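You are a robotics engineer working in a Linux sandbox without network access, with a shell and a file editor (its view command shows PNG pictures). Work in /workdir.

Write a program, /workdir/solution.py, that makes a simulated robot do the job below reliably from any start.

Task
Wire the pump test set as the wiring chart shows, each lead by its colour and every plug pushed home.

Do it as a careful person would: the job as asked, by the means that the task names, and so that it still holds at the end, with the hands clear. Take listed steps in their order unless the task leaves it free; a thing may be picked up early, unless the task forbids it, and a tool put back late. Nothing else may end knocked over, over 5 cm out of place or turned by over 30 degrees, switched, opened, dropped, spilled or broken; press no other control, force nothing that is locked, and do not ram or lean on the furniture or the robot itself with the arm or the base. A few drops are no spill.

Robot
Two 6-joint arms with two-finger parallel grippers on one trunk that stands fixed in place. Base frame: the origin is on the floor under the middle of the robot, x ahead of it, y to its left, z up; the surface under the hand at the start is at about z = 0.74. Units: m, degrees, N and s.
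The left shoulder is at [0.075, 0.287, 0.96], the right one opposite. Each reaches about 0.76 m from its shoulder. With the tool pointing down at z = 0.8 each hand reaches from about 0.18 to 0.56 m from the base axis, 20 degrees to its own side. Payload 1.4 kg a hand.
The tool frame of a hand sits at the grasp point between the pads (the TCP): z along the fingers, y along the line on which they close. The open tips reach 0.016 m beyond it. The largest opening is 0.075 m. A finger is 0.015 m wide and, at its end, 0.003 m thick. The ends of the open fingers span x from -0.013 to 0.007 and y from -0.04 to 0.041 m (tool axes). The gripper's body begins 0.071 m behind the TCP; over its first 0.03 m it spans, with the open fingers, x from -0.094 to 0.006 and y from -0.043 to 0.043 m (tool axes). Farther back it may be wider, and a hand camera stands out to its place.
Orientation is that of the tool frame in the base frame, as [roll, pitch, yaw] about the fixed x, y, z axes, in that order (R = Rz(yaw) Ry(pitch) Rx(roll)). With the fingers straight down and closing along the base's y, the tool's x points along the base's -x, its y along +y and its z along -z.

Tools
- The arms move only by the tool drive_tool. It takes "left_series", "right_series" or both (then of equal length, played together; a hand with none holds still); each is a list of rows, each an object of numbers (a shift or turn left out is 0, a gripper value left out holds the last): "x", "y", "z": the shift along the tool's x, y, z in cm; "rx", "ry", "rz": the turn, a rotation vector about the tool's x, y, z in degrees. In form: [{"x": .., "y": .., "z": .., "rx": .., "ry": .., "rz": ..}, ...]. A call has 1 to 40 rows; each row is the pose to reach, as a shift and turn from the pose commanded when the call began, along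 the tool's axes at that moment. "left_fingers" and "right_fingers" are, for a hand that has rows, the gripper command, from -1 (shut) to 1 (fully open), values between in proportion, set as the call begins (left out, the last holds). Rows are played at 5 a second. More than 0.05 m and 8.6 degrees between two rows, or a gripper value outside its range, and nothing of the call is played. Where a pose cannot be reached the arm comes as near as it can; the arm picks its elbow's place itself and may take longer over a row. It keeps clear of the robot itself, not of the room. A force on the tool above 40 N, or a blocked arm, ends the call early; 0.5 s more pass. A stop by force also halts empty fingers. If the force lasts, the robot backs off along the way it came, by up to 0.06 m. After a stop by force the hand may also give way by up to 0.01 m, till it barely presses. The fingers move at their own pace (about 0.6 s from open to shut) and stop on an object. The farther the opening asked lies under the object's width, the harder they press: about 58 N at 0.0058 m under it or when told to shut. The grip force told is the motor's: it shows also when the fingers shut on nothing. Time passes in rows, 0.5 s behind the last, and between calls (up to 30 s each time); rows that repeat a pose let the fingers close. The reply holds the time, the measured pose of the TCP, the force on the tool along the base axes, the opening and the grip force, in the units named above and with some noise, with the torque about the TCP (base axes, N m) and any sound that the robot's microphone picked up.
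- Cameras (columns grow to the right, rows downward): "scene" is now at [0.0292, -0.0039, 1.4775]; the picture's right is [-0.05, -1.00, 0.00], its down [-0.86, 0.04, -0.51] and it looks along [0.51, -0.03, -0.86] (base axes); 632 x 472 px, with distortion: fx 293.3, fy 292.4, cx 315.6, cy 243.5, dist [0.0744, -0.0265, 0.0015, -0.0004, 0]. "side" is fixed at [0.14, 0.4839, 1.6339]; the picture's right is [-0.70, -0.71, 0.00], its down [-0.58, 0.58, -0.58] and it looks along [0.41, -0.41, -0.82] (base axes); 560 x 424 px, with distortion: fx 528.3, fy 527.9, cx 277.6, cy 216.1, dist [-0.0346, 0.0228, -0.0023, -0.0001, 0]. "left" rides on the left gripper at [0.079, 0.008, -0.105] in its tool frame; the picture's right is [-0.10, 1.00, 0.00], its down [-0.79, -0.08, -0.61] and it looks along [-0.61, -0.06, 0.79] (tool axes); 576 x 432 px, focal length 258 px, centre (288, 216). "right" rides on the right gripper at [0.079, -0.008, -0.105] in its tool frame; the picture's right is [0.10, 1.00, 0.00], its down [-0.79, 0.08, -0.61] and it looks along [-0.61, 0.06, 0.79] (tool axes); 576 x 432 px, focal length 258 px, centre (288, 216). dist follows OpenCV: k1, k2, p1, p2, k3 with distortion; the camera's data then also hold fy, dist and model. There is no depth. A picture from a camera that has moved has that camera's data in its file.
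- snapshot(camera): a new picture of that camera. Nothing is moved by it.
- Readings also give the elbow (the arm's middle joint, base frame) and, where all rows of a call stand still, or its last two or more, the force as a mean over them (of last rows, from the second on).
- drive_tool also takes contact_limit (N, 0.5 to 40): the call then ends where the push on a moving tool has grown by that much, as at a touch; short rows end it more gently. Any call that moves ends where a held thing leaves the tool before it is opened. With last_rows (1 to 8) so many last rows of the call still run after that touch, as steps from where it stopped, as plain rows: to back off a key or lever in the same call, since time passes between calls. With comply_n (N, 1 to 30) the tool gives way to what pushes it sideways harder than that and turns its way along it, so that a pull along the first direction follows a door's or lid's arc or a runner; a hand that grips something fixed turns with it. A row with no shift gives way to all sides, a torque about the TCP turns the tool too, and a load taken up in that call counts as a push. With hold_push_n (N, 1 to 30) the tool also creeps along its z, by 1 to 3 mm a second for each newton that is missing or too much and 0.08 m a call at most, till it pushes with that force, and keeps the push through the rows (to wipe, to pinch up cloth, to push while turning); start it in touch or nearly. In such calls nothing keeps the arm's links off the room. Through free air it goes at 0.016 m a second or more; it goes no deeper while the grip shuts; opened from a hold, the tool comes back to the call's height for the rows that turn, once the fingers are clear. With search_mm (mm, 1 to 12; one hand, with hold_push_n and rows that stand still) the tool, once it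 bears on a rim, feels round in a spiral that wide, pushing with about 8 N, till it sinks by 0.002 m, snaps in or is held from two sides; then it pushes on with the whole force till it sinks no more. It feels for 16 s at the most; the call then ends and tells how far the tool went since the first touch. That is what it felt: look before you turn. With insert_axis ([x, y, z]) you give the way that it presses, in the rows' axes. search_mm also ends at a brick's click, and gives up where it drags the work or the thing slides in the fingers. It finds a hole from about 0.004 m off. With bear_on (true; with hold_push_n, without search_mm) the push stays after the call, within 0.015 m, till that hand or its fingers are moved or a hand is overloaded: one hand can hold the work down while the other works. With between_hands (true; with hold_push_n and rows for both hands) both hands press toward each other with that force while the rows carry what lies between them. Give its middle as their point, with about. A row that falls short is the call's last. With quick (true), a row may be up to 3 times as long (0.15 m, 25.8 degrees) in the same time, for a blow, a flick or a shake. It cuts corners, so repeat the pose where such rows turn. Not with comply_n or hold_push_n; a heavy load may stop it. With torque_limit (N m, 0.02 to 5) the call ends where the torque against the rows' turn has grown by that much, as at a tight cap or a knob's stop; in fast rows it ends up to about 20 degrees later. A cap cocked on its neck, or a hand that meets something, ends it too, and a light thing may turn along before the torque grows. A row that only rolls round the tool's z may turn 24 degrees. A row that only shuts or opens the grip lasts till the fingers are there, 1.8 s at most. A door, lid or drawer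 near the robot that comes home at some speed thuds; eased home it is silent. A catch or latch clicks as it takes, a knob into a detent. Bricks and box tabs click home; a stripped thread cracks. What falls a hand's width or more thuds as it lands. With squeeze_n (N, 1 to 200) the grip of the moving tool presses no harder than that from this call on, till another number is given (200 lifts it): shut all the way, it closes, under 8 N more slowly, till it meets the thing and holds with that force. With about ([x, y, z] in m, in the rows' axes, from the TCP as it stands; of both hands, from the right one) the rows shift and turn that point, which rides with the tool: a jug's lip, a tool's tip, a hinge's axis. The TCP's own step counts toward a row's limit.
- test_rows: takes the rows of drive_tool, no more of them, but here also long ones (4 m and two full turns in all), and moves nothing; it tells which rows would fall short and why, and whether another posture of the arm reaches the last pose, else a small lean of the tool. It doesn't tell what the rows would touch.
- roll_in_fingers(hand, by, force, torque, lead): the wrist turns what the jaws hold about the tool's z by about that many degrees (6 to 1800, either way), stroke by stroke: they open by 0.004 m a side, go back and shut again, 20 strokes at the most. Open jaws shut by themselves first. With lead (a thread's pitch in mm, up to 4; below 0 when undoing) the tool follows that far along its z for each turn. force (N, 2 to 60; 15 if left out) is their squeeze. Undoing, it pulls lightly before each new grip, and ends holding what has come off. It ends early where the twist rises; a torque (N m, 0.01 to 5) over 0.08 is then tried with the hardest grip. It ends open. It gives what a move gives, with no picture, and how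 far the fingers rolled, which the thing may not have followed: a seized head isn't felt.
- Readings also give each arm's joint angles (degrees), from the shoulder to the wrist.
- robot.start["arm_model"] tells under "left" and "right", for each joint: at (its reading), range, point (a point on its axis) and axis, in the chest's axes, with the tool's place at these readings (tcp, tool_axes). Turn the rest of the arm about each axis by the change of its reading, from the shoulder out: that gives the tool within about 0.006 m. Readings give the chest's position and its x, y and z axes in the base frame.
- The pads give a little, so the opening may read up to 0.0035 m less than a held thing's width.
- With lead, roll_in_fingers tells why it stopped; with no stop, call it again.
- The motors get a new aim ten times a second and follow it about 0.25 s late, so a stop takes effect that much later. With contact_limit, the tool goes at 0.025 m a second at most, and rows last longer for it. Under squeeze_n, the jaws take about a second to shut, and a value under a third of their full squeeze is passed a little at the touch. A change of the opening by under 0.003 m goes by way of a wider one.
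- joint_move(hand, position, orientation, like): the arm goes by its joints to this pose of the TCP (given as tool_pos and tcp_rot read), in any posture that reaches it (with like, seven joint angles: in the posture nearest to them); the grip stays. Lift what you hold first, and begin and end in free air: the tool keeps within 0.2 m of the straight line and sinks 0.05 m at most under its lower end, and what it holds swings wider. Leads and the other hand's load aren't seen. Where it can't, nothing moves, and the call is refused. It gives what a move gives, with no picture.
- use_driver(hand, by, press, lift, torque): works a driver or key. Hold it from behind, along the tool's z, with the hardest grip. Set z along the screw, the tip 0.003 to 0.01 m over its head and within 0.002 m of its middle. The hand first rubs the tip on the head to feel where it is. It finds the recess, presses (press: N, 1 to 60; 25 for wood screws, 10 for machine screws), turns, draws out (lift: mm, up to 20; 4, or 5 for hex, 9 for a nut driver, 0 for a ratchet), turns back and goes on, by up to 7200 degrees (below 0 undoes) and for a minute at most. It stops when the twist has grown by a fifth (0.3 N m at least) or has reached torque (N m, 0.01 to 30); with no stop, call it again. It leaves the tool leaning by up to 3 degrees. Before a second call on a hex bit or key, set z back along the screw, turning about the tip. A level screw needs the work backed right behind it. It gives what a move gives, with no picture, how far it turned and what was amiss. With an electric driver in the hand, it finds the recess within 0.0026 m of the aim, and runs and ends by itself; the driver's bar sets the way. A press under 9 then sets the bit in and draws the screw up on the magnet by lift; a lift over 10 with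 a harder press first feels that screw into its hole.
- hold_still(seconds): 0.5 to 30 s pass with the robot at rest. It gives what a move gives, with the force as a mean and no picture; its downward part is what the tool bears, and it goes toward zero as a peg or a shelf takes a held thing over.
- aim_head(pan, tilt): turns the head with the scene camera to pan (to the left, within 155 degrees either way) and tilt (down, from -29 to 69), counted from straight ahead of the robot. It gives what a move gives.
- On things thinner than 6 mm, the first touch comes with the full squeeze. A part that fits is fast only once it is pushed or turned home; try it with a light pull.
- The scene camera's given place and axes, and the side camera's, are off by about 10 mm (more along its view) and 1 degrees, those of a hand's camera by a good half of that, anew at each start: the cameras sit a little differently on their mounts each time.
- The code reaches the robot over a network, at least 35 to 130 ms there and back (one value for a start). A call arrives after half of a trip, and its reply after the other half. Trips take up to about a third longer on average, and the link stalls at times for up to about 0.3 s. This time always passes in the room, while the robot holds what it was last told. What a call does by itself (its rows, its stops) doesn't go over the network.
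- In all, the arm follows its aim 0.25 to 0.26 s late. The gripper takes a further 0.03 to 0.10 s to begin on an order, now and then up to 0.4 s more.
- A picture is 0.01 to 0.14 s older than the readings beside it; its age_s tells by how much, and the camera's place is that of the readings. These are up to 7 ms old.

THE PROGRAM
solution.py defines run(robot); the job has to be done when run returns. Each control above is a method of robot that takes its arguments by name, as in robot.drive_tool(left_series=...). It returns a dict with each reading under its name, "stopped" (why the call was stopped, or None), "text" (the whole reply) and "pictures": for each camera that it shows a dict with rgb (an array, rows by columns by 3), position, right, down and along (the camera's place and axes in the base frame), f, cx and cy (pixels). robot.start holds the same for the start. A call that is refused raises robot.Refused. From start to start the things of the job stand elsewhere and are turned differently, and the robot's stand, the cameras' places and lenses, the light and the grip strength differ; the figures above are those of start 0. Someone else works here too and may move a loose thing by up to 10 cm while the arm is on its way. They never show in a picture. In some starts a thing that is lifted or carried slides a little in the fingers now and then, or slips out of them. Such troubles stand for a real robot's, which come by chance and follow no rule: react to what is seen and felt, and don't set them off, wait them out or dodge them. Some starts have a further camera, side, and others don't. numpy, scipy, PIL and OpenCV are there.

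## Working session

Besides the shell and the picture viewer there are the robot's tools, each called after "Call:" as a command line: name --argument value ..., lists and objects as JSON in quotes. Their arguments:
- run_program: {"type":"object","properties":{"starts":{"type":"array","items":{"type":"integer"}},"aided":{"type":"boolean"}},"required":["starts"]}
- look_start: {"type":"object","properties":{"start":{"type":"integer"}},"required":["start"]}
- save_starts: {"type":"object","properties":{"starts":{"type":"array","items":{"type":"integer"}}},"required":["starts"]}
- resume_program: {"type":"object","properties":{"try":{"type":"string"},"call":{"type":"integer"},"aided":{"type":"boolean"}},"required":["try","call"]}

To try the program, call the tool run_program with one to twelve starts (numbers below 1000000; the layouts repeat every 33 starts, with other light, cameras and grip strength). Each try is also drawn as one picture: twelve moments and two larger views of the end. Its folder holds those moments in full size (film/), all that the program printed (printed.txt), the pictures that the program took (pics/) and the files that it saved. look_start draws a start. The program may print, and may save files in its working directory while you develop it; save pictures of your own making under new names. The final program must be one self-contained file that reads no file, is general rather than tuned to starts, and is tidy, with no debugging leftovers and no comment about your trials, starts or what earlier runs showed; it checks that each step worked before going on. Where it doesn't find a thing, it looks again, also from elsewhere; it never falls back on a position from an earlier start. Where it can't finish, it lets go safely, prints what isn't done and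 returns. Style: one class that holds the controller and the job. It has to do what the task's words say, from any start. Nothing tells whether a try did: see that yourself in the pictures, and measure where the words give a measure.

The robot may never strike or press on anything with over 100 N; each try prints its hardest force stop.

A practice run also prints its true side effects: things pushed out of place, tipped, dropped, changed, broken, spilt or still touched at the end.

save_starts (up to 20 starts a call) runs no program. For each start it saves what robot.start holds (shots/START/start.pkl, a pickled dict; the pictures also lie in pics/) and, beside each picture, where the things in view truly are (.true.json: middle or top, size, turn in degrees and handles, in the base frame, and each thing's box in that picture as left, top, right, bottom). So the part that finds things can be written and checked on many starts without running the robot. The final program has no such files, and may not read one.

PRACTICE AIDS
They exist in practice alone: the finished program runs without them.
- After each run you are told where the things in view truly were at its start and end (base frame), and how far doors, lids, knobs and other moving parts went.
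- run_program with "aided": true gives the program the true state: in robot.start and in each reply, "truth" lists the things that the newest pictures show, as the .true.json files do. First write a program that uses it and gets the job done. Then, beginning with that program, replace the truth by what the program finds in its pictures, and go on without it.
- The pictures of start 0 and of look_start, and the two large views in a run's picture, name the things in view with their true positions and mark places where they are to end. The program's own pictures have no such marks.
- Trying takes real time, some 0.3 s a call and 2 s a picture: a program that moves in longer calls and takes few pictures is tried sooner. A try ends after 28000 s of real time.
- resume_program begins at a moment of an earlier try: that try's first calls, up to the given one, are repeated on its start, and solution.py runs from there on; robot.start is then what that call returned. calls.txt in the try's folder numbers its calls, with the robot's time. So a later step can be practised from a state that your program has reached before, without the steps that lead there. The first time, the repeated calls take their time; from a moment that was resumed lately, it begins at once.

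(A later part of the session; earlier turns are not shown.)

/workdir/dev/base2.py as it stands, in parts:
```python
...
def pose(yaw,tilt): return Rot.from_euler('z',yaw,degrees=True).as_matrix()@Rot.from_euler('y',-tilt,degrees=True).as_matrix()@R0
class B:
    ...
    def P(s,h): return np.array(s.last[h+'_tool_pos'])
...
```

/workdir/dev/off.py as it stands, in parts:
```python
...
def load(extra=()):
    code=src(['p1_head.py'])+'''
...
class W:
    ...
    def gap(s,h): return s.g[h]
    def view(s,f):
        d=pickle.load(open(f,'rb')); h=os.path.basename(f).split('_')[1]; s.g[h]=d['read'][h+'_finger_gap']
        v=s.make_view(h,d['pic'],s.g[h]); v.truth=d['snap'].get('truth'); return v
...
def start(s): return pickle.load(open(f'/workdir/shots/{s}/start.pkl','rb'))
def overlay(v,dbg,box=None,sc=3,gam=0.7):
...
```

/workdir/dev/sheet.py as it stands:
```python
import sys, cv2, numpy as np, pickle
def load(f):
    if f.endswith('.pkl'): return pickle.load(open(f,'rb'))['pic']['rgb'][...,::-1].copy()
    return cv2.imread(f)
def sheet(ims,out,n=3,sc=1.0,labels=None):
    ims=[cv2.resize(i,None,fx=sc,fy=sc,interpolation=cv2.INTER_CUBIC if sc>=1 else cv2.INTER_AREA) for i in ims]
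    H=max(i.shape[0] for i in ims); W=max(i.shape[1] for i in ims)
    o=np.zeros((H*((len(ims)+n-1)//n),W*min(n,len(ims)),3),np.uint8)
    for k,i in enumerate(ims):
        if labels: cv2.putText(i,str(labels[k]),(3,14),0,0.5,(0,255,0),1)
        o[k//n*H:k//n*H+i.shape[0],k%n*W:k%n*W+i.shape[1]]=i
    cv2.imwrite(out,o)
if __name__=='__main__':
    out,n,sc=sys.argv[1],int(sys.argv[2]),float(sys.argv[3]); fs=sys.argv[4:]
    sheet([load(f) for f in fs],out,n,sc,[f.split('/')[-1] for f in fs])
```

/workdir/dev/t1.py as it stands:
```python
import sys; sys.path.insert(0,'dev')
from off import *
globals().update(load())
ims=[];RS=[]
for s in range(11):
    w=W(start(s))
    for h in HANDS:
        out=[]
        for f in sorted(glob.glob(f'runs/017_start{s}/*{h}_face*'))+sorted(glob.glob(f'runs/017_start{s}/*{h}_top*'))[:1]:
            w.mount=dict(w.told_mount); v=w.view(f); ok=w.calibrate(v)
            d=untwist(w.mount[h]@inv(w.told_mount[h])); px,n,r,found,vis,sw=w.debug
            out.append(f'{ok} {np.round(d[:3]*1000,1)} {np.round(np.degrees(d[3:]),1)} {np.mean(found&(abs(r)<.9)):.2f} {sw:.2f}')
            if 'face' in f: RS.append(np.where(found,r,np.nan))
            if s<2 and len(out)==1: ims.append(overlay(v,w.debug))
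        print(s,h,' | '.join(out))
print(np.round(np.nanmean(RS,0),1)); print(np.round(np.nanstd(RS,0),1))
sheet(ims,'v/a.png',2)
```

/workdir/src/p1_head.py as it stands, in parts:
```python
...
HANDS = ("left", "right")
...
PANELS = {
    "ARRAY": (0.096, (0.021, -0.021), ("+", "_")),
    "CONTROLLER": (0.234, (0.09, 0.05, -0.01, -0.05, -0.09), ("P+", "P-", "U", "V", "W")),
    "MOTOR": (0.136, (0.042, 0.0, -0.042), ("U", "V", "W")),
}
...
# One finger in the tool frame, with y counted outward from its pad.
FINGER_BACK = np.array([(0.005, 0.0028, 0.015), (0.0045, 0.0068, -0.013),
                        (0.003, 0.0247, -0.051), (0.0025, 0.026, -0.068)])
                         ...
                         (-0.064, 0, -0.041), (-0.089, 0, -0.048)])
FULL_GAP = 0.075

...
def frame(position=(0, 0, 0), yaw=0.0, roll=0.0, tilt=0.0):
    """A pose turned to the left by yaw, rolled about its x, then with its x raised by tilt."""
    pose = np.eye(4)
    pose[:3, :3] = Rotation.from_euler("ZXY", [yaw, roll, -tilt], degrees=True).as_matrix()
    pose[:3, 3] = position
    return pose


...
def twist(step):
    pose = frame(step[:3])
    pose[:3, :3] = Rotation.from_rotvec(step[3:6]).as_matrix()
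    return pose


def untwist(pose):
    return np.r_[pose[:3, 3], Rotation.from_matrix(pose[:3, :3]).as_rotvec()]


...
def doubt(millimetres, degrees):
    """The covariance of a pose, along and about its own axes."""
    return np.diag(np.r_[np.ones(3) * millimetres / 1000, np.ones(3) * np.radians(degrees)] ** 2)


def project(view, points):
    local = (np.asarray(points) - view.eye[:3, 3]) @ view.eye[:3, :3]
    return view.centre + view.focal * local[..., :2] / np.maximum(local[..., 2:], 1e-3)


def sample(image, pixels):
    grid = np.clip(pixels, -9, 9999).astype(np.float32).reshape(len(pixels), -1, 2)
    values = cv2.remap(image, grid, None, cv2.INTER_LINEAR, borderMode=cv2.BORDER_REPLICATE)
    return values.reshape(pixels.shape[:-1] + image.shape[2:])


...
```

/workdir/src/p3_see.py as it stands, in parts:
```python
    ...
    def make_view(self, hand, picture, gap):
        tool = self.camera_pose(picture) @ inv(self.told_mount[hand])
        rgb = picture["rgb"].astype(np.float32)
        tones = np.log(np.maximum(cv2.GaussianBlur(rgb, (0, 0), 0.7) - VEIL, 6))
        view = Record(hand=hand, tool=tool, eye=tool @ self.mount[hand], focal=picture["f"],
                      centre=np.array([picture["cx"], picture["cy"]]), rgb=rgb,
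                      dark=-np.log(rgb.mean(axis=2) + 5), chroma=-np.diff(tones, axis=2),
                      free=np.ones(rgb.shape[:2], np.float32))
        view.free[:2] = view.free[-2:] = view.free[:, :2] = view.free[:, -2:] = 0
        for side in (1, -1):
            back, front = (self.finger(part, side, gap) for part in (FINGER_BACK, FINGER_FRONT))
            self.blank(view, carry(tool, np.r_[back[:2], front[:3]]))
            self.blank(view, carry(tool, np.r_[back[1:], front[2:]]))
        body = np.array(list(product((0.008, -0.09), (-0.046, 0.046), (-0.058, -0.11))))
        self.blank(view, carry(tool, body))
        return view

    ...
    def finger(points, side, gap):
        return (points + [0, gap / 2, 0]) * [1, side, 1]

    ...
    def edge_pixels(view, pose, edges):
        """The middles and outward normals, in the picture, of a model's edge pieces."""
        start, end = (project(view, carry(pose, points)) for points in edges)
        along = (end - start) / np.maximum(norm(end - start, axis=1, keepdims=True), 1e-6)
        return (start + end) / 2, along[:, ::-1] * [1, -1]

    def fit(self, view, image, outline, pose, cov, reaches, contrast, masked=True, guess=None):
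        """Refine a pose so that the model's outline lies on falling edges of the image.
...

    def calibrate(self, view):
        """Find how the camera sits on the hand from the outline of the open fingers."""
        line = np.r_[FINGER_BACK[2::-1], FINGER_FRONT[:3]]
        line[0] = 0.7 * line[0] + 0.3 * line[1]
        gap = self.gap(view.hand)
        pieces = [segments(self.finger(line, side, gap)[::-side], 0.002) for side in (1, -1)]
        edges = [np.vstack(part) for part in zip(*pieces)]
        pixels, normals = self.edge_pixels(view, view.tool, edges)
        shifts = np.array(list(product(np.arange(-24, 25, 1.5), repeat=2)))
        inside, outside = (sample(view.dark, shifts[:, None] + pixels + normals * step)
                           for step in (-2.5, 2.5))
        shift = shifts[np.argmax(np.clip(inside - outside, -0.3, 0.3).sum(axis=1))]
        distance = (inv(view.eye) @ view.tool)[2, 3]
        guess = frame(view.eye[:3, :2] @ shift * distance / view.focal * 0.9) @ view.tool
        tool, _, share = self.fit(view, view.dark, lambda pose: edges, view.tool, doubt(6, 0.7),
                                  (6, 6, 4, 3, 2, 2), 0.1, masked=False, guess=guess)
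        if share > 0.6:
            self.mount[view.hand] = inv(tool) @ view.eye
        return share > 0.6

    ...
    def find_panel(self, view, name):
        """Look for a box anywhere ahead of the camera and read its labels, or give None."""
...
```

```bash
cd /workdir; python3 - <<'E'
s=open('src/p3_see.py').read()
old=s[s.index("        pixels, normals = self.edge_pixels(view, view.tool, edges)\n"):s.index("        tool, _, share = self.fit(view, view.dark, lambda pose: edges")]
new='''        _, guess = self.slide(view, view.dark, edges, view.tool, 0.02, 0.018, 0.3)
'''
s=s.replace(old,new)
s=s.replace('''    def calibrate(self, view):''','''    def slide(self, view, image, edges, pose, across, along, contrast):
        """Shift a model across and along the line of sight to its strongest edges."""
        sight = pose[:3, 3] - view.eye[:3, 3]
        scale = sight @ view.eye[:3, 2] / view.focal
        span = np.arange(-(across / scale // 1.5), across / scale // 1.5 + 1) * 1.5
        shifts, found = np.array(list(product(span, span))), []
        for depth in np.linspace(-along, along, 2 * round(along / 0.006) + 1):
            placed = frame(sight / norm(sight) * depth) @ pose
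            pixels, normals = self.edge_pixels(view, placed, edges)
            inside, outside = (sample(image, shifts[:, None] + pixels + normals * step)
                               for step in (-2, 2))
            scores = np.clip((inside - outside) / contrast, -1, 1).mean(axis=1)
            shift = shifts[np.argmax(scores)] * scale * (1 + depth / norm(sight))
            found.append((scores.max(), frame(view.eye[:3, :2] @ shift) @ placed))
        return max(found, key=lambda item: item[0])

    def calibrate(self, view):''')
s=s.replace("(6, 6, 4, 3, 2, 2), 0.1","(6, 4, 3, 2, 2), 0.1")
open('src/p3_see.py','w').write(s)
E
cat > dev/t2.py <<'E'
import sys; sys.path.insert(0,'dev')
from off import *
globals().update(load())
from scipy.optimize import least_squares
data=[]
for s in range(11):
    w=W(start(s))
    for h in HANDS:
        f=sorted(glob.glob(f'runs/017_start{s}/*{h}_face*'))[1]
        v=w.view(f); ok=w.calibrate(v); px,n,r,found,vis,sw=w.debug
        if not ok: print('fail',s,h); continue
        pts=(px+n*(r+sw)[:,None])[found]
        data.append((v,w.told_mount[h],untwist(inv(w.told_mount[h])@w.mount[h]),pts,w.gap(h)))
line0=np.array([(0.0035,0.0193,-0.040),(0.004,0.0095,-0.020),(0.0045,0.0058,-0.009),(0.005,0.0028,0.015),(0.005,0,0.015),(-0.0075,0,0.016),(-0.0257,0,-0.0055),(-0.044,0,-0.027)])
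def dist(P,L):
    A,B=L[:-1],L[1:]; d=B-A; t=np.sum((P[:,None]-A)*d,2)/np.sum(d*d,1); t[:,1:]=np.maximum(t[:,1:],0); t[:,:-1]=np.minimum(t[:,:-1],1)
    e=P[:,None]-A-t[...,None]*d; k=np.argmin(norm(e,axis=2),1); i=np.arange(len(P)); e=e[i,k]
    return norm(e,axis=1)*np.sign(e[:,0]*d[k,1]-e[:,1]*d[k,0])
def res(x):
    line=line0+x[:24].reshape(8,3)/1000; out=[x[:24]/np.tile([1.5,1.5,3],8)*3,x[[13,16,19,22]]*10]
    for k,(v,told,_,pts,g) in enumerate(data):
        d=x[24+6*k:30+6*k]; v.eye=told@twist(d*np.r_[[1e-3]*3,[np.pi/180]*3])
        e=[dist(pts,project(v,W.finger(line,sd,g))) for sd in(1,-1)]
        out+=[np.where(abs(e[0])<abs(e[1]),e[0],e[1])/0.6,d/np.r_[5,5,5,.6,.6,.6]]
    return np.concatenate(out)
x0=np.r_[np.zeros(24),np.concatenate([d[2]/np.r_[[1e-3]*3,[np.pi/180]*3] for d in data])]
r=least_squares(res,x0,loss='soft_l1',max_nfev=15); print(r.cost,np.std(res(x0)),np.std(r.fun))
print(line0+r.x[:24].reshape(8,3)/1000); c=r.x[24:].reshape(-1,6); print(c.mean(0),c.std(0))
E
python3 dev/t2.py
```

```text
215.5089388404307 1.4242512453774643 0.5369792256416326
[[ 0.0042  0.0188 -0.0407]
 [ 0.0042  0.0098 -0.0194]
 [ 0.0038  0.007  -0.0114]
 [ 0.0038  0.0022  0.0155]
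 [ 0.003  -0.      0.0157]
 [-0.0074 -0.0001  0.0155]
 [-0.0205  0.      0.0009]
 [-0.0437  0.001  -0.0276]]
[-0.1947  1.0037  1.9723  0.037  -0.1067 -0.0714] [3.5992 3.4971 7.0773 0.2373 0.1784 0.2981]
```

```bash
cd /workdir; python3 - <<'E'
s=open('src/p1_head.py').read()
old=s[s.index("FINGER_BACK ="):s.index("FULL_GAP")]
s=s.replace(old,'''FINGER_BACK = np.array([(0.004, 0.0022, 0.0155), (0.004, 0.007, -0.0114), (0.004, 0.0098, -0.0194),
                        (0.004, 0.0188, -0.0407), (0.003, 0.026, -0.054), (0.003, 0.026, -0.068)])
FINGER_FRONT = np.array([(0.003, 0, 0.0157), (-0.0074, 0, 0.0155), (-0.0205, 0, 0.0009),
                         (-0.0437, 0.001, -0.0276), (-0.064, 0, -0.041), (-0.089, 0, -0.048)])
''')
open('src/p1_head.py','w').write(s)
s=open('src/p3_see.py').read()
s=s.replace('''        line = np.r_[FINGER_BACK[2::-1], FINGER_FRONT[:3]]
        line[0] = 0.7 * line[0] + 0.3 * line[1]
        gap = self.gap(view.hand)
''','''        line, gap = np.r_[FINGER_BACK[3::-1], FINGER_FRONT[:4]], self.gap(view.hand)
''')
s=s.replace("np.r_[back[:2], front[:3]]","np.r_[back[:3], front[:4]]").replace("np.r_[back[1:], front[2:]]","np.r_[back[2:], front[3:]]")
s=s.replace("0.02, 0.018, 0.3)","0.02, 0.024, 0.3)").replace("doubt(6, 0.7)","doubt(6, 0.4)")
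open('src/p3_see.py','w').write(s)
E
python3 dev/t1.py | cut -c1-150 | head -22 | awk '{print}' | grep -c "True.*True.*True"; cat > dev/t3.py <<'E'
import sys; sys.path.insert(0,'dev')
from off import *
globals().update(load())
ims=[];RS={n:[] for n in PANELS}; boxes={}
for s in range(11):
    w=W(start(s)); fs=sorted(glob.glob(f'runs/017_start{s}/*_face*'))
    for f in fs[:2]: assert w.calibrate(w.view(f))
    out=[]
    for f,name in zip(fs,('CONTROLLER','MOTOR','ARRAY','CONTROLLER')):
        v=w.view(f); t=time.time(); b=w.find_panel(v,name); sc,sh,lead,lab,pose=w.debug2
        print(s,name[:4],f'{sc:.2f} {sh:.2f} {lead:.2f}',''.join(lab),np.round(pose[:3,3],3),np.round(Rotation.from_matrix(pose[:3,:3]).as_euler('ZXY',degrees=True),1),f'{b.share:.2f} {w.debug[5]:.2f}' if b else None,f'{time.time()-t:.1f}')
        if b:
            boxes[s,name,v.hand]=b
            px,n,r,found,vis,sw=w.debug; RS[name].append((b,np.where(found,r,np.nan)))
            if s<2: ims.append(overlay(v,w.debug))
pickle.dump((RS,boxes),open('v/rs.pickle','wb'))
sheet(ims,'v/a.png',2)
E
python3 dev/t3.py
```

```text
22
0 CONT 0.70 1.00 0.38 P+P-UVW [0.513 0.002 0.795] [ 0.2 -2.  -0.7] 1.00 -0.05 1.2
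0 MOTO 0.73 0.99 0.51 VWU [ 0.512 -0.257  0.782] [-1.1  2.   1.6] 0.98 0.04 1.1
0 ARRA 0.78 0.97 0.26 +_ [0.513 0.268 0.794] [ 2.7 -0.2 -1.6] 0.91 -0.10 0.9
0 CONT 0.66 1.00 0.37 P+P-UVW [0.512 0.012 0.783] [-1.   2.2  1.4] 0.99 0.00 1.2
1 CONT 0.74 1.00 0.37 P+P-UVW [ 0.507 -0.044  0.783] [-2.5  1.2  0.8] 1.00 -0.03 1.1
1 MOTO 0.77 1.00 0.57 VWU [ 0.507 -0.31   0.758] [ 2.5 -1.3  6.1] 1.00 -0.12 0.9
1 ARRA 0.75 0.98 0.28 +_ [0.508 0.218 0.785] [-1.   2.1 -0.6] 0.93 -0.08 0.8
1 CONT 0.61 1.00 0.34 P+P-UVW [ 0.511 -0.058  0.761] [ 2.2 -4.5  4.5] 1.00 -0.15 1.1
2 CONT 0.75 1.00 0.37 P+P-UVW [ 0.462 -0.048  0.795] [-0.3 -0.8 -0.9] 0.99 -0.09 1.0
2 MOTO 0.79 0.99 0.57 VWU [ 0.466 -0.307  0.797] [ 0.   1.1 -1.6] 0.99 -0.12 0.9
2 ARRA 0.79 0.89 0.34 +_ [0.462 0.221 0.794] [ 0.9  0.9 -2.9] 0.85 -0.18 0.8
2 CONT 0.63 1.00 0.38 P+P-UVW [ 0.46  -0.028  0.796] [-0.3  3.2 -1.1] 1.00 -0.20 1.2
3 CONT 0.72 1.00 0.36 P+P-UVW [ 0.463 -0.038  0.784] [-0.2  2.1  0.4] 1.00 -0.17 1.2
3 MOTO 0.74 0.99 0.54 VWU [ 0.464 -0.312  0.787] [ 0.9 -2.   1.1] 0.98 0.03 0.9
3 ARRA 0.80 0.90 0.34 +_ [0.459 0.226 0.781] [ 1.1  2.6 -0.7] 0.85 -0.26 0.8
3 CONT 0.73 0.99 0.38 P+P-UVW [ 0.463 -0.037  0.79 ] [ 0.8 -0.8 -0.1] 0.99 0.00 1.1
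4 CONT 0.59 0.46 0.57 P+P-UVW [0.509 0.023 0.773] [-7.5  2.  -2.4] None 1.1
4 MOTO 0.78 1.00 0.51 VWU [ 0.513 -0.256  0.78 ] [-1.1  2.4  1.3] 1.00 -0.15 0.9
4 ARRA 0.70 0.89 0.32 +_ [0.505 0.272 0.768] [-0.5  3.6  1.8] 0.85 -0.12 0.8
4 CONT 0.73 1.00 0.36 P+P-UVW [0.512 0.01  0.781] [-0.8  2.1  0.8] 1.00 -0.14 1.2
5 CONT 0.58 0.38 0.00 P+P-WUV [ 0.507 -0.009  0.809] [ 9.8 -0.6 -0.4] None 1.8
5 MOTO 0.78 1.00 0.54 VWU [ 0.514 -0.265  0.783] [-0.9 -1.7  1.1] 1.00 -0.12 0.8
5 ARRA 0.83 0.95 0.38 +_ [0.514 0.269 0.81 ] [ 3.5 -0.7 -4.2] 0.86 -0.21 0.7
5 CONT 0.78 1.00 0.39 P+P-UVW [0.516 0.008 0.789] [-0.4 -1.2 -0.9] 1.00 -0.15 1.0
6 CONT 0.72 0.99 0.37 P+P-UVW [0.461 0.015 0.774] [ 1.2 -1.4  2.7] 0.98 -0.00 1.1
6 MOTO 0.76 0.99 0.56 VWU [ 0.46  -0.261  0.774] [ 1.8 -1.7  3.2] 0.98 -0.03 0.9
6 ARRA 0.70 0.87 0.28 +_ [0.458 0.265 0.776] [ 2.6 -2.3  1.2] 0.81 -0.05 0.8
6 CONT 0.70 1.00 0.37 P+P-UVW [0.46  0.003 0.775] [ 1.8 -2.5  2.3] 0.99 -0.09 1.3
7 CONT 0.82 1.00 0.39 P+P-UVW [0.516 0.012 0.786] [ 0.2  0.9 -1. ] 1.00 -0.11 1.4
7 MOTO 0.81 1.00 0.55 VWU [ 0.509 -0.258  0.768] [0.3 0.4 3.8] 1.00 -0.21 1.3
7 ARRA 0.89 0.93 0.37 +_ [0.51  0.273 0.785] [ 2.9  1.5 -1.9] 0.89 -0.22 1.1
7 CONT 0.82 1.00 0.37 P+P-UVW [0.51  0.003 0.771] [ 0.5 -0.8  2.7] 1.00 -0.19 1.3
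8 CONT 0.80 1.00 0.37 P+P-UVW [0.467 0.012 0.787] [2.  0.  0.1] 1.00 -0.15 1.0
8 MOTO 0.77 0.99 0.55 VWU [ 0.461 -0.263  0.774] [-1.2 -0.9  3.1] 0.98 -0.03 0.8
8 ARRA 0.82 0.89 0.31 +_ [0.461 0.273 0.783] [ 4.1  1.  -0.3] 0.85 -0.23 0.7
8 CONT 0.72 1.00 0.35 P+P-UVW [0.467 0.002 0.779] [-1.  -1.6  1. ] 0.99 -0.07 1.2
9 CONT 0.75 1.00 0.00 P+P-UVW [ 0.464 -0.099  0.8  ] [ 0.5 -1.2 -1.4] None 1.2
9 MOTO 0.75 0.99 0.55 VWU [ 0.468 -0.352  0.792] [ 2.6  2.1 -1. ] 0.99 -0.06 0.9
9 ARRA 0.80 0.89 0.32 +_ [0.464 0.172 0.795] [ 1.1  0.6 -2.9] 0.85 -0.25 0.8
9 CONT 0.63 0.99 0.37 P+P-UVW [ 0.458 -0.077  0.787] [1.6 3.3 0.8] 0.99 -0.10 1.3
10 CONT 0.56 0.36 0.00 P-P+UWV [ 0.496 -0.002  0.791] [ 9.4 -1.  -4.2] None 1.1
10 MOTO 0.78 1.00 0.55 VWU [ 0.514 -0.26   0.786] [-2.7  2.2  0.7] 1.00 -0.21 0.8
10 ARRA 0.72 0.90 0.30 +_ [0.51  0.263 0.791] [ 2.7 -3.3 -2.2] 0.85 -0.18 0.8
10 CONT 0.66 1.00 0.36 P+P-UVW [0.515 0.011 0.791] [-2.5  3.  -0.1] 1.00 -0.19 1.2
```

```bash
cd /workdir; cat > dev/t4.py <<'E'
import sys; sys.path.insert(0,'dev')
from off import *
G=load(); globals().update(G)
import matplotlib
E
cat > dev/t4.py <<'E'
import sys; sys.path.insert(0,'dev')
from off import *
G=load(); globals().update(G)
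DIR=dict(red=(1,-.1),brown=(.93,.36),yellow=(0.1,1),blue=(-.64,-.77),black=(-.64,-.77))
COL=dict(red=(0,0,255),brown=(20,80,150),yellow=(0,200,220),blue=(255,80,0),black=(0,0,0))
rec=[]
for s in range(11):
    w=W(start(s)); fs=sorted(glob.glob(f'runs/017_start{s}/*_face*'))
    for f in fs[:2]: w.calibrate(w.view(f))
    for f in sorted(glob.glob(f'runs/017_start{s}/*.pkl')):
        if 'face' in f or 'shut' in f: continue
        v=w.view(f); sm=cv2.medianBlur(v.rgb.astype(np.uint8),5).astype(np.float32); sm=cv2.GaussianBlur(sm,(0,0),1.5)
        ch=-np.diff(np.log(np.maximum(sm-20,6)),axis=2); wood=np.median(ch[60:170,150:420].reshape(-1,2),0)
        woodrgb=np.median(sm[60:170,150:420].reshape(-1,3),0); darkest=np.percentile(v.rgb.reshape(-1,3),0.5,axis=0)
        for t in v.truth:
            if not t['name'].endswith(' plug'): continue
            c=t['name'].split()[0]; u=project(v,np.array(t['centre'])).astype(int)
            if not(40<u[0]<536 and 30<u[1]<150) or t['centre'][0]>0.43: continue
            win=(slice(u[1]-25,u[1]+25),slice(u[0]-30,u[0]+30)); d=ch[win]-wood; sc=d@DIR[c]
            if c in('black','brown'):
                big=cv2.dilate((norm(d,axis=2)>(.5 if c=='black' else .65)).astype(np.uint8),np.ones((9,9)))
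                if big.any(): continue
            k=np.unravel_index(np.argmax(cv2.blur(sc,(5,5))),sc.shape); rec.append((c,sm[win][k],woodrgb,darkest,s))
pickle.dump(rec,open('v/col.pickle','wb'))
print(np.percentile([r[3].mean() for r in rec],[0,25,50,75,100]))
ims=[]
for veil in (0,20,30):
    im=np.full((500,560,3),255,np.uint8); cv2.line(im,(250,0),(250,500),(200,200,200)); cv2.line(im,(0,320),(560,320),(200,200,200))
    st={c:[] for c in DIR}
    for c,rgb,wd,dk,s in rec:
        f=lambda x:-np.diff(np.log(np.maximum(x-veil,6))); d=f(rgb)-f(wd); st[c].append(np.r_[norm(d),np.degrees(np.arctan2(d[1],d[0])),rgb.mean()/wd.mean()])
        cv2.circle(im,(int(250+d[0]*200),int(320-d[1]*200)),2,COL[c],-1)
    for c in st: print(veil,c,len(st[c]),*np.percentile(st[c],[1,10,50,90,99],axis=0).T.round(2))
    ims.append(im)
sheet(ims,'v/a.png',3)
E
python3 dev/t4.py
```

```text
[31.     36.6667 39.3333 43.     53.6667]
0 red 48 [0.52 0.62 0.81 0.89 0.91] [-13.17  -8.61  -4.95  -2.01  -0.91] [0.57 0.7  0.88 1.07 1.28]
0 brown 30 [0.12 0.15 0.22 0.27 0.4 ] [-30.36   5.82  19.6   31.68  35.51] [0.54 0.63 0.8  0.95 1.03]
0 yellow 52 [0.59 0.65 0.78 0.88 0.97] [76.9  84.3  88.11 90.05 92.85] [0.79 1.04 1.3  1.64 1.84]
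0 blue 50 [0.54 0.69 0.78 0.85 0.88] [-135.52 -133.16 -131.5  -127.81 -121.3 ] [0.65 0.78 0.96 1.18 1.34]
0 black 30 [0.15 0.18 0.2  0.23 0.28] [-137.43 -130.68 -127.25 -121.84 -120.1 ] [0.39 0.5  0.63 0.75 0.95]
20 red 48 [0.71 0.83 0.99 1.1  1.16] [-11.48  -6.73  -3.44  -1.22   0.43] [0.57 0.7  0.88 1.07 1.28]
20 brown 30 [0.2  0.22 0.29 0.36 0.52] [-15.5   12.5   25.59  34.33  39.56] [0.54 0.63 0.8  0.95 1.03]
20 yellow 52 [0.77 0.88 0.98 1.1  1.18] [78.28 85.74 88.85 90.81 93.35] [0.79 1.04 1.3  1.64 1.84]
20 blue 50 [0.73 0.84 0.97 1.06 1.1 ] [-137.83 -135.31 -133.43 -129.89 -124.29] [0.65 0.78 0.96 1.18 1.34]
20 black 30 [0.18 0.21 0.25 0.28 0.35] [-136.2  -130.11 -126.46 -119.89 -118.08] [0.39 0.5  0.63 0.75 0.95]
30 red 48 [0.86 1.01 1.14 1.27 1.39] [-10.8   -5.61  -2.55  -0.12   3.13] [0.57 0.7  0.88 1.07 1.28]
30 brown 30 [0.26 0.28 0.36 0.44 0.61] [-0.24 17.13 29.54 37.65 42.9 ] [0.54 0.63 0.8  0.95 1.03]
30 yellow 52 [0.88 1.02 1.14 1.28 1.35] [79.19 86.53 89.25 91.07 93.62] [0.79 1.04 1.3  1.64 1.84]
30 blue 50 [0.82 0.99 1.12 1.23 1.29] [-139.78 -137.18 -134.8  -131.74 -125.95] [0.65 0.78 0.96 1.18 1.34]
30 black 30 [0.21 0.23 0.27 0.32 0.42] [-135.3  -129.72 -124.82 -117.56 -115.13] [0.39 0.5  0.63 0.75 0.95]
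```

```bash
cd /workdir; ls; ls src dev runs | head -100; cat src/p1_head.py
```

```text
dev
pics
runs
shots
solution.py
src
start0
v
dev:
a1.py
a2.py
a3.py
a4.py
a5.py
base.py
base2.py
base3.py
base4.py
face0.py
kin.py
m1.py
off.py
sheet.py
t1.py
t2.py
t3.py
t4.py
track0.py
util.py

runs:
004_start4
005_start0
006_start0
007_start0
008_start0
009_start0
010_start0
011_start0
012_start0
013_start0
014_start0
015_start0
016_start0
017_start0
017_start1
017_start10
017_start2
017_start3
017_start4
017_start5
017_start6
017_start7
017_start8
017_start9

src:
p1_head.py
p3_see.py
"""Wire the pump test set: find the boxes, read their labels, and plug in five leads.

Poses are 4 x 4 matrices. A plug's frame lies where its pin leaves the body, a socket's
frame on the panel; both have x along the pin and z up, so they coincide when it is home.
"""
from itertools import product
from types import SimpleNamespace as Record

import cv2
import numpy as np
from numpy.linalg import inv, norm
from scipy.optimize import linear_sum_assignment
from scipy.spatial.transform import Rotation

HANDS = ("left", "right")
SIDE = {"left": 1, "right": -1}
TABLE = 0.74

# The wiring chart: the two sockets of each lead.
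CHART = {
    "red": (("ARRAY", "+"), ("CONTROLLER", "P+")),
    "black": (("ARRAY", "_"), ("CONTROLLER", "P-")),
    "brown": (("CONTROLLER", "U"), ("MOTOR", "U")),
    "blue": (("CONTROLLER", "V"), ("MOTOR", "V")),
    "yellow": (("CONTROLLER", "W"), ("MOTOR", "W")),
}

# Front panels: width, sockets from left to right, and the labels to be found over them.
PANELS = {
    "ARRAY": (0.096, (0.021, -0.021), ("+", "_")),
    "CONTROLLER": (0.234, (0.09, 0.05, -0.01, -0.05, -0.09), ("P+", "P-", "U", "V", "W")),
    "MOTOR": (0.136, (0.042, 0.0, -0.042), ("U", "V", "W")),
}
SOCKET_HEIGHT, SOCKET_RADIUS, PANEL_TOP = 0.045, 0.009, 0.054
LABEL_LINE, TITLE_LINE, LETTER_UNIT, INK_PIXEL = 0.0147, 0.0355, 0.00094, 0.00025

# Plugs and leads.
PIN, BODY, BOOT, PLUG_RADIUS, CABLE_RADIUS, CABLE = 0.016, 0.032, 0.010, 0.0066, 0.0025, 0.40

# One finger in the tool frame, with y counted outward from its pad.
FINGER_BACK = np.array([(0.004, 0.0022, 0.0155), (0.004, 0.007, -0.0114), (0.004, 0.0098, -0.0194),
                        (0.004, 0.0188, -0.0407), (0.003, 0.026, -0.054), (0.003, 0.026, -0.068)])
FINGER_FRONT = np.array([(0.003, 0, 0.0157), (-0.0074, 0, 0.0155), (-0.0205, 0, 0.0009),
                         (-0.0437, 0.001, -0.0276), (-0.064, 0, -0.041), (-0.089, 0, -0.048)])
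FULL_GAP = 0.075


def arc(x, y, a, b, start, end):
    angles = np.radians(np.linspace(start, end, 16))
    return list(zip(x + a * np.cos(angles), y + b * np.sin(angles)))


def bowl(low, right):
    bend = arc(right - 3.4, (12.95 + low) / 2, 3.4, (12.95 - low) / 2, 90, -90)
    return [(2.8, 12.95), *bend, (2.8, low)]


# The lettering of the panels as (advance, strokes); "_" is the long minus sign.
STEM = [(2.85, -2), (2.85, 16)]
GLYPHS = {
    "A": (14.8, [[(1.3, -2), (7.4, 14.4), (13.5, -2)], [(4, 4.7), (11, 4.7)]]),
    "C": (14.8, [arc(7.9, 7.05, 5.6, 6.1, 30, 330)]),
    "E": (13.7, [STEM, [(2.8, 12.95), (11.2, 12.95)], [(2.8, 7.1), (10.6, 7.1)],
                 [(2.8, 1.15), (11.6, 1.15)]]),
    "L": (12.5, [STEM, [(2.8, 1.15), (10.7, 1.15)]]),
    "M": (17.1, [STEM, [(3.4, 15), (8.5, 0.2), (13.7, 15)], [(14.3, -2), (14.3, 16)]]),
    "N": (14.8, [STEM, [(3, 14), (11.9, 0)], [(12.1, -2), (12.1, 16)]]),
    "O": (15.9, [arc(7.95, 7.05, 5.65, 6.1, 0, 180), arc(7.95, 7.05, 5.65, 6.1, 180, 360)]),
    "P": (13.7, [STEM, bowl(6.1, 11.5)]),
    "R": (14.8, [STEM, bowl(6.5, 12.1), [(8.8, 6.3), (13.8, -2)]]),
    "T": (12.5, [[(6.25, -2), (6.25, 13)], [(1.5, 12.95), (11, 12.95)]]),
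    "U": (14.8, [[(2.7, 16), *arc(7.4, 5.2, 4.7, 4.2, 180, 360), (12.1, 16)]]),
    "V": (13.7, [[(1, 16), (6.85, 0), (12.7, 16)]]),
    "W": (19.3, [[(1.1, 16), (5.4, -0.4), (9.65, 14.4), (13.9, -0.4), (18.2, 16)]]),
    "Y": (13.7, [[(0.8, 16), (6.85, 6.2), (12.9, 16)], [(6.85, 6.2), (6.85, -2)]]),
    "+": (12.0, [[(2, 6.8), (10, 6.8)], [(6, 2.8), (6, 10.8)]]),
    "-": (6.8, [[(2, 5.3), (4.8, 5.3)]]),
    "_": (12.0, [[(1, 5.6), (11, 5.6)]]),
}


def frame(position=(0, 0, 0), yaw=0.0, roll=0.0, tilt=0.0):
    """A pose turned to the left by yaw, rolled about its x, then with its x raised by tilt."""
    pose = np.eye(4)
    pose[:3, :3] = Rotation.from_euler("ZXY", [yaw, roll, -tilt], degrees=True).as_matrix()
    pose[:3, 3] = position
    return pose


def hand_frame(position, yaw=0.0, roll=0.0, tilt=0.0):
    """A tool pose: fingers straight down at tilt 0, pointing along yaw at tilt 90."""
    return frame(position, yaw, roll, tilt) @ np.diag([-1.0, 1, -1, 1])


def twist(step):
    pose = frame(step[:3])
    pose[:3, :3] = Rotation.from_rotvec(step[3:6]).as_matrix()
    return pose


def untwist(pose):
    return np.r_[pose[:3, 3], Rotation.from_matrix(pose[:3, :3]).as_rotvec()]


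def carry(pose, points):
    return np.asarray(points) @ pose[:3, :3].T + pose[:3, 3]


def heading(pose):
    return np.degrees(np.arctan2(pose[1, 0], pose[0, 0]))


def doubt(millimetres, degrees):
    """The covariance of a pose, along and about its own axes."""
    return np.diag(np.r_[np.ones(3) * millimetres / 1000, np.ones(3) * np.radians(degrees)] ** 2)


def project(view, points):
    local = (np.asarray(points) - view.eye[:3, 3]) @ view.eye[:3, :3]
    return view.centre + view.focal * local[..., :2] / np.maximum(local[..., 2:], 1e-3)


def sample(image, pixels):
    grid = np.clip(pixels, -9, 9999).astype(np.float32).reshape(len(pixels), -1, 2)
    values = cv2.remap(image, grid, None, cv2.INTER_LINEAR, borderMode=cv2.BORDER_REPLICATE)
    return values.reshape(pixels.shape[:-1] + image.shape[2:])


def segments(line, length):
    """Cut a polyline into pieces of about that length: (starts, ends)."""
    cuts = [np.linspace(a, b, max(2, int(round(norm(b - a) / length)) + 1))
            for a, b in zip(line[:-1], line[1:])]
    return np.vstack([cut[:-1] for cut in cuts]), np.vstack([cut[1:] for cut in cuts])


def ramp(value, zero, one):
    return np.clip((value - zero) / (one - zero), 0, 1)
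```

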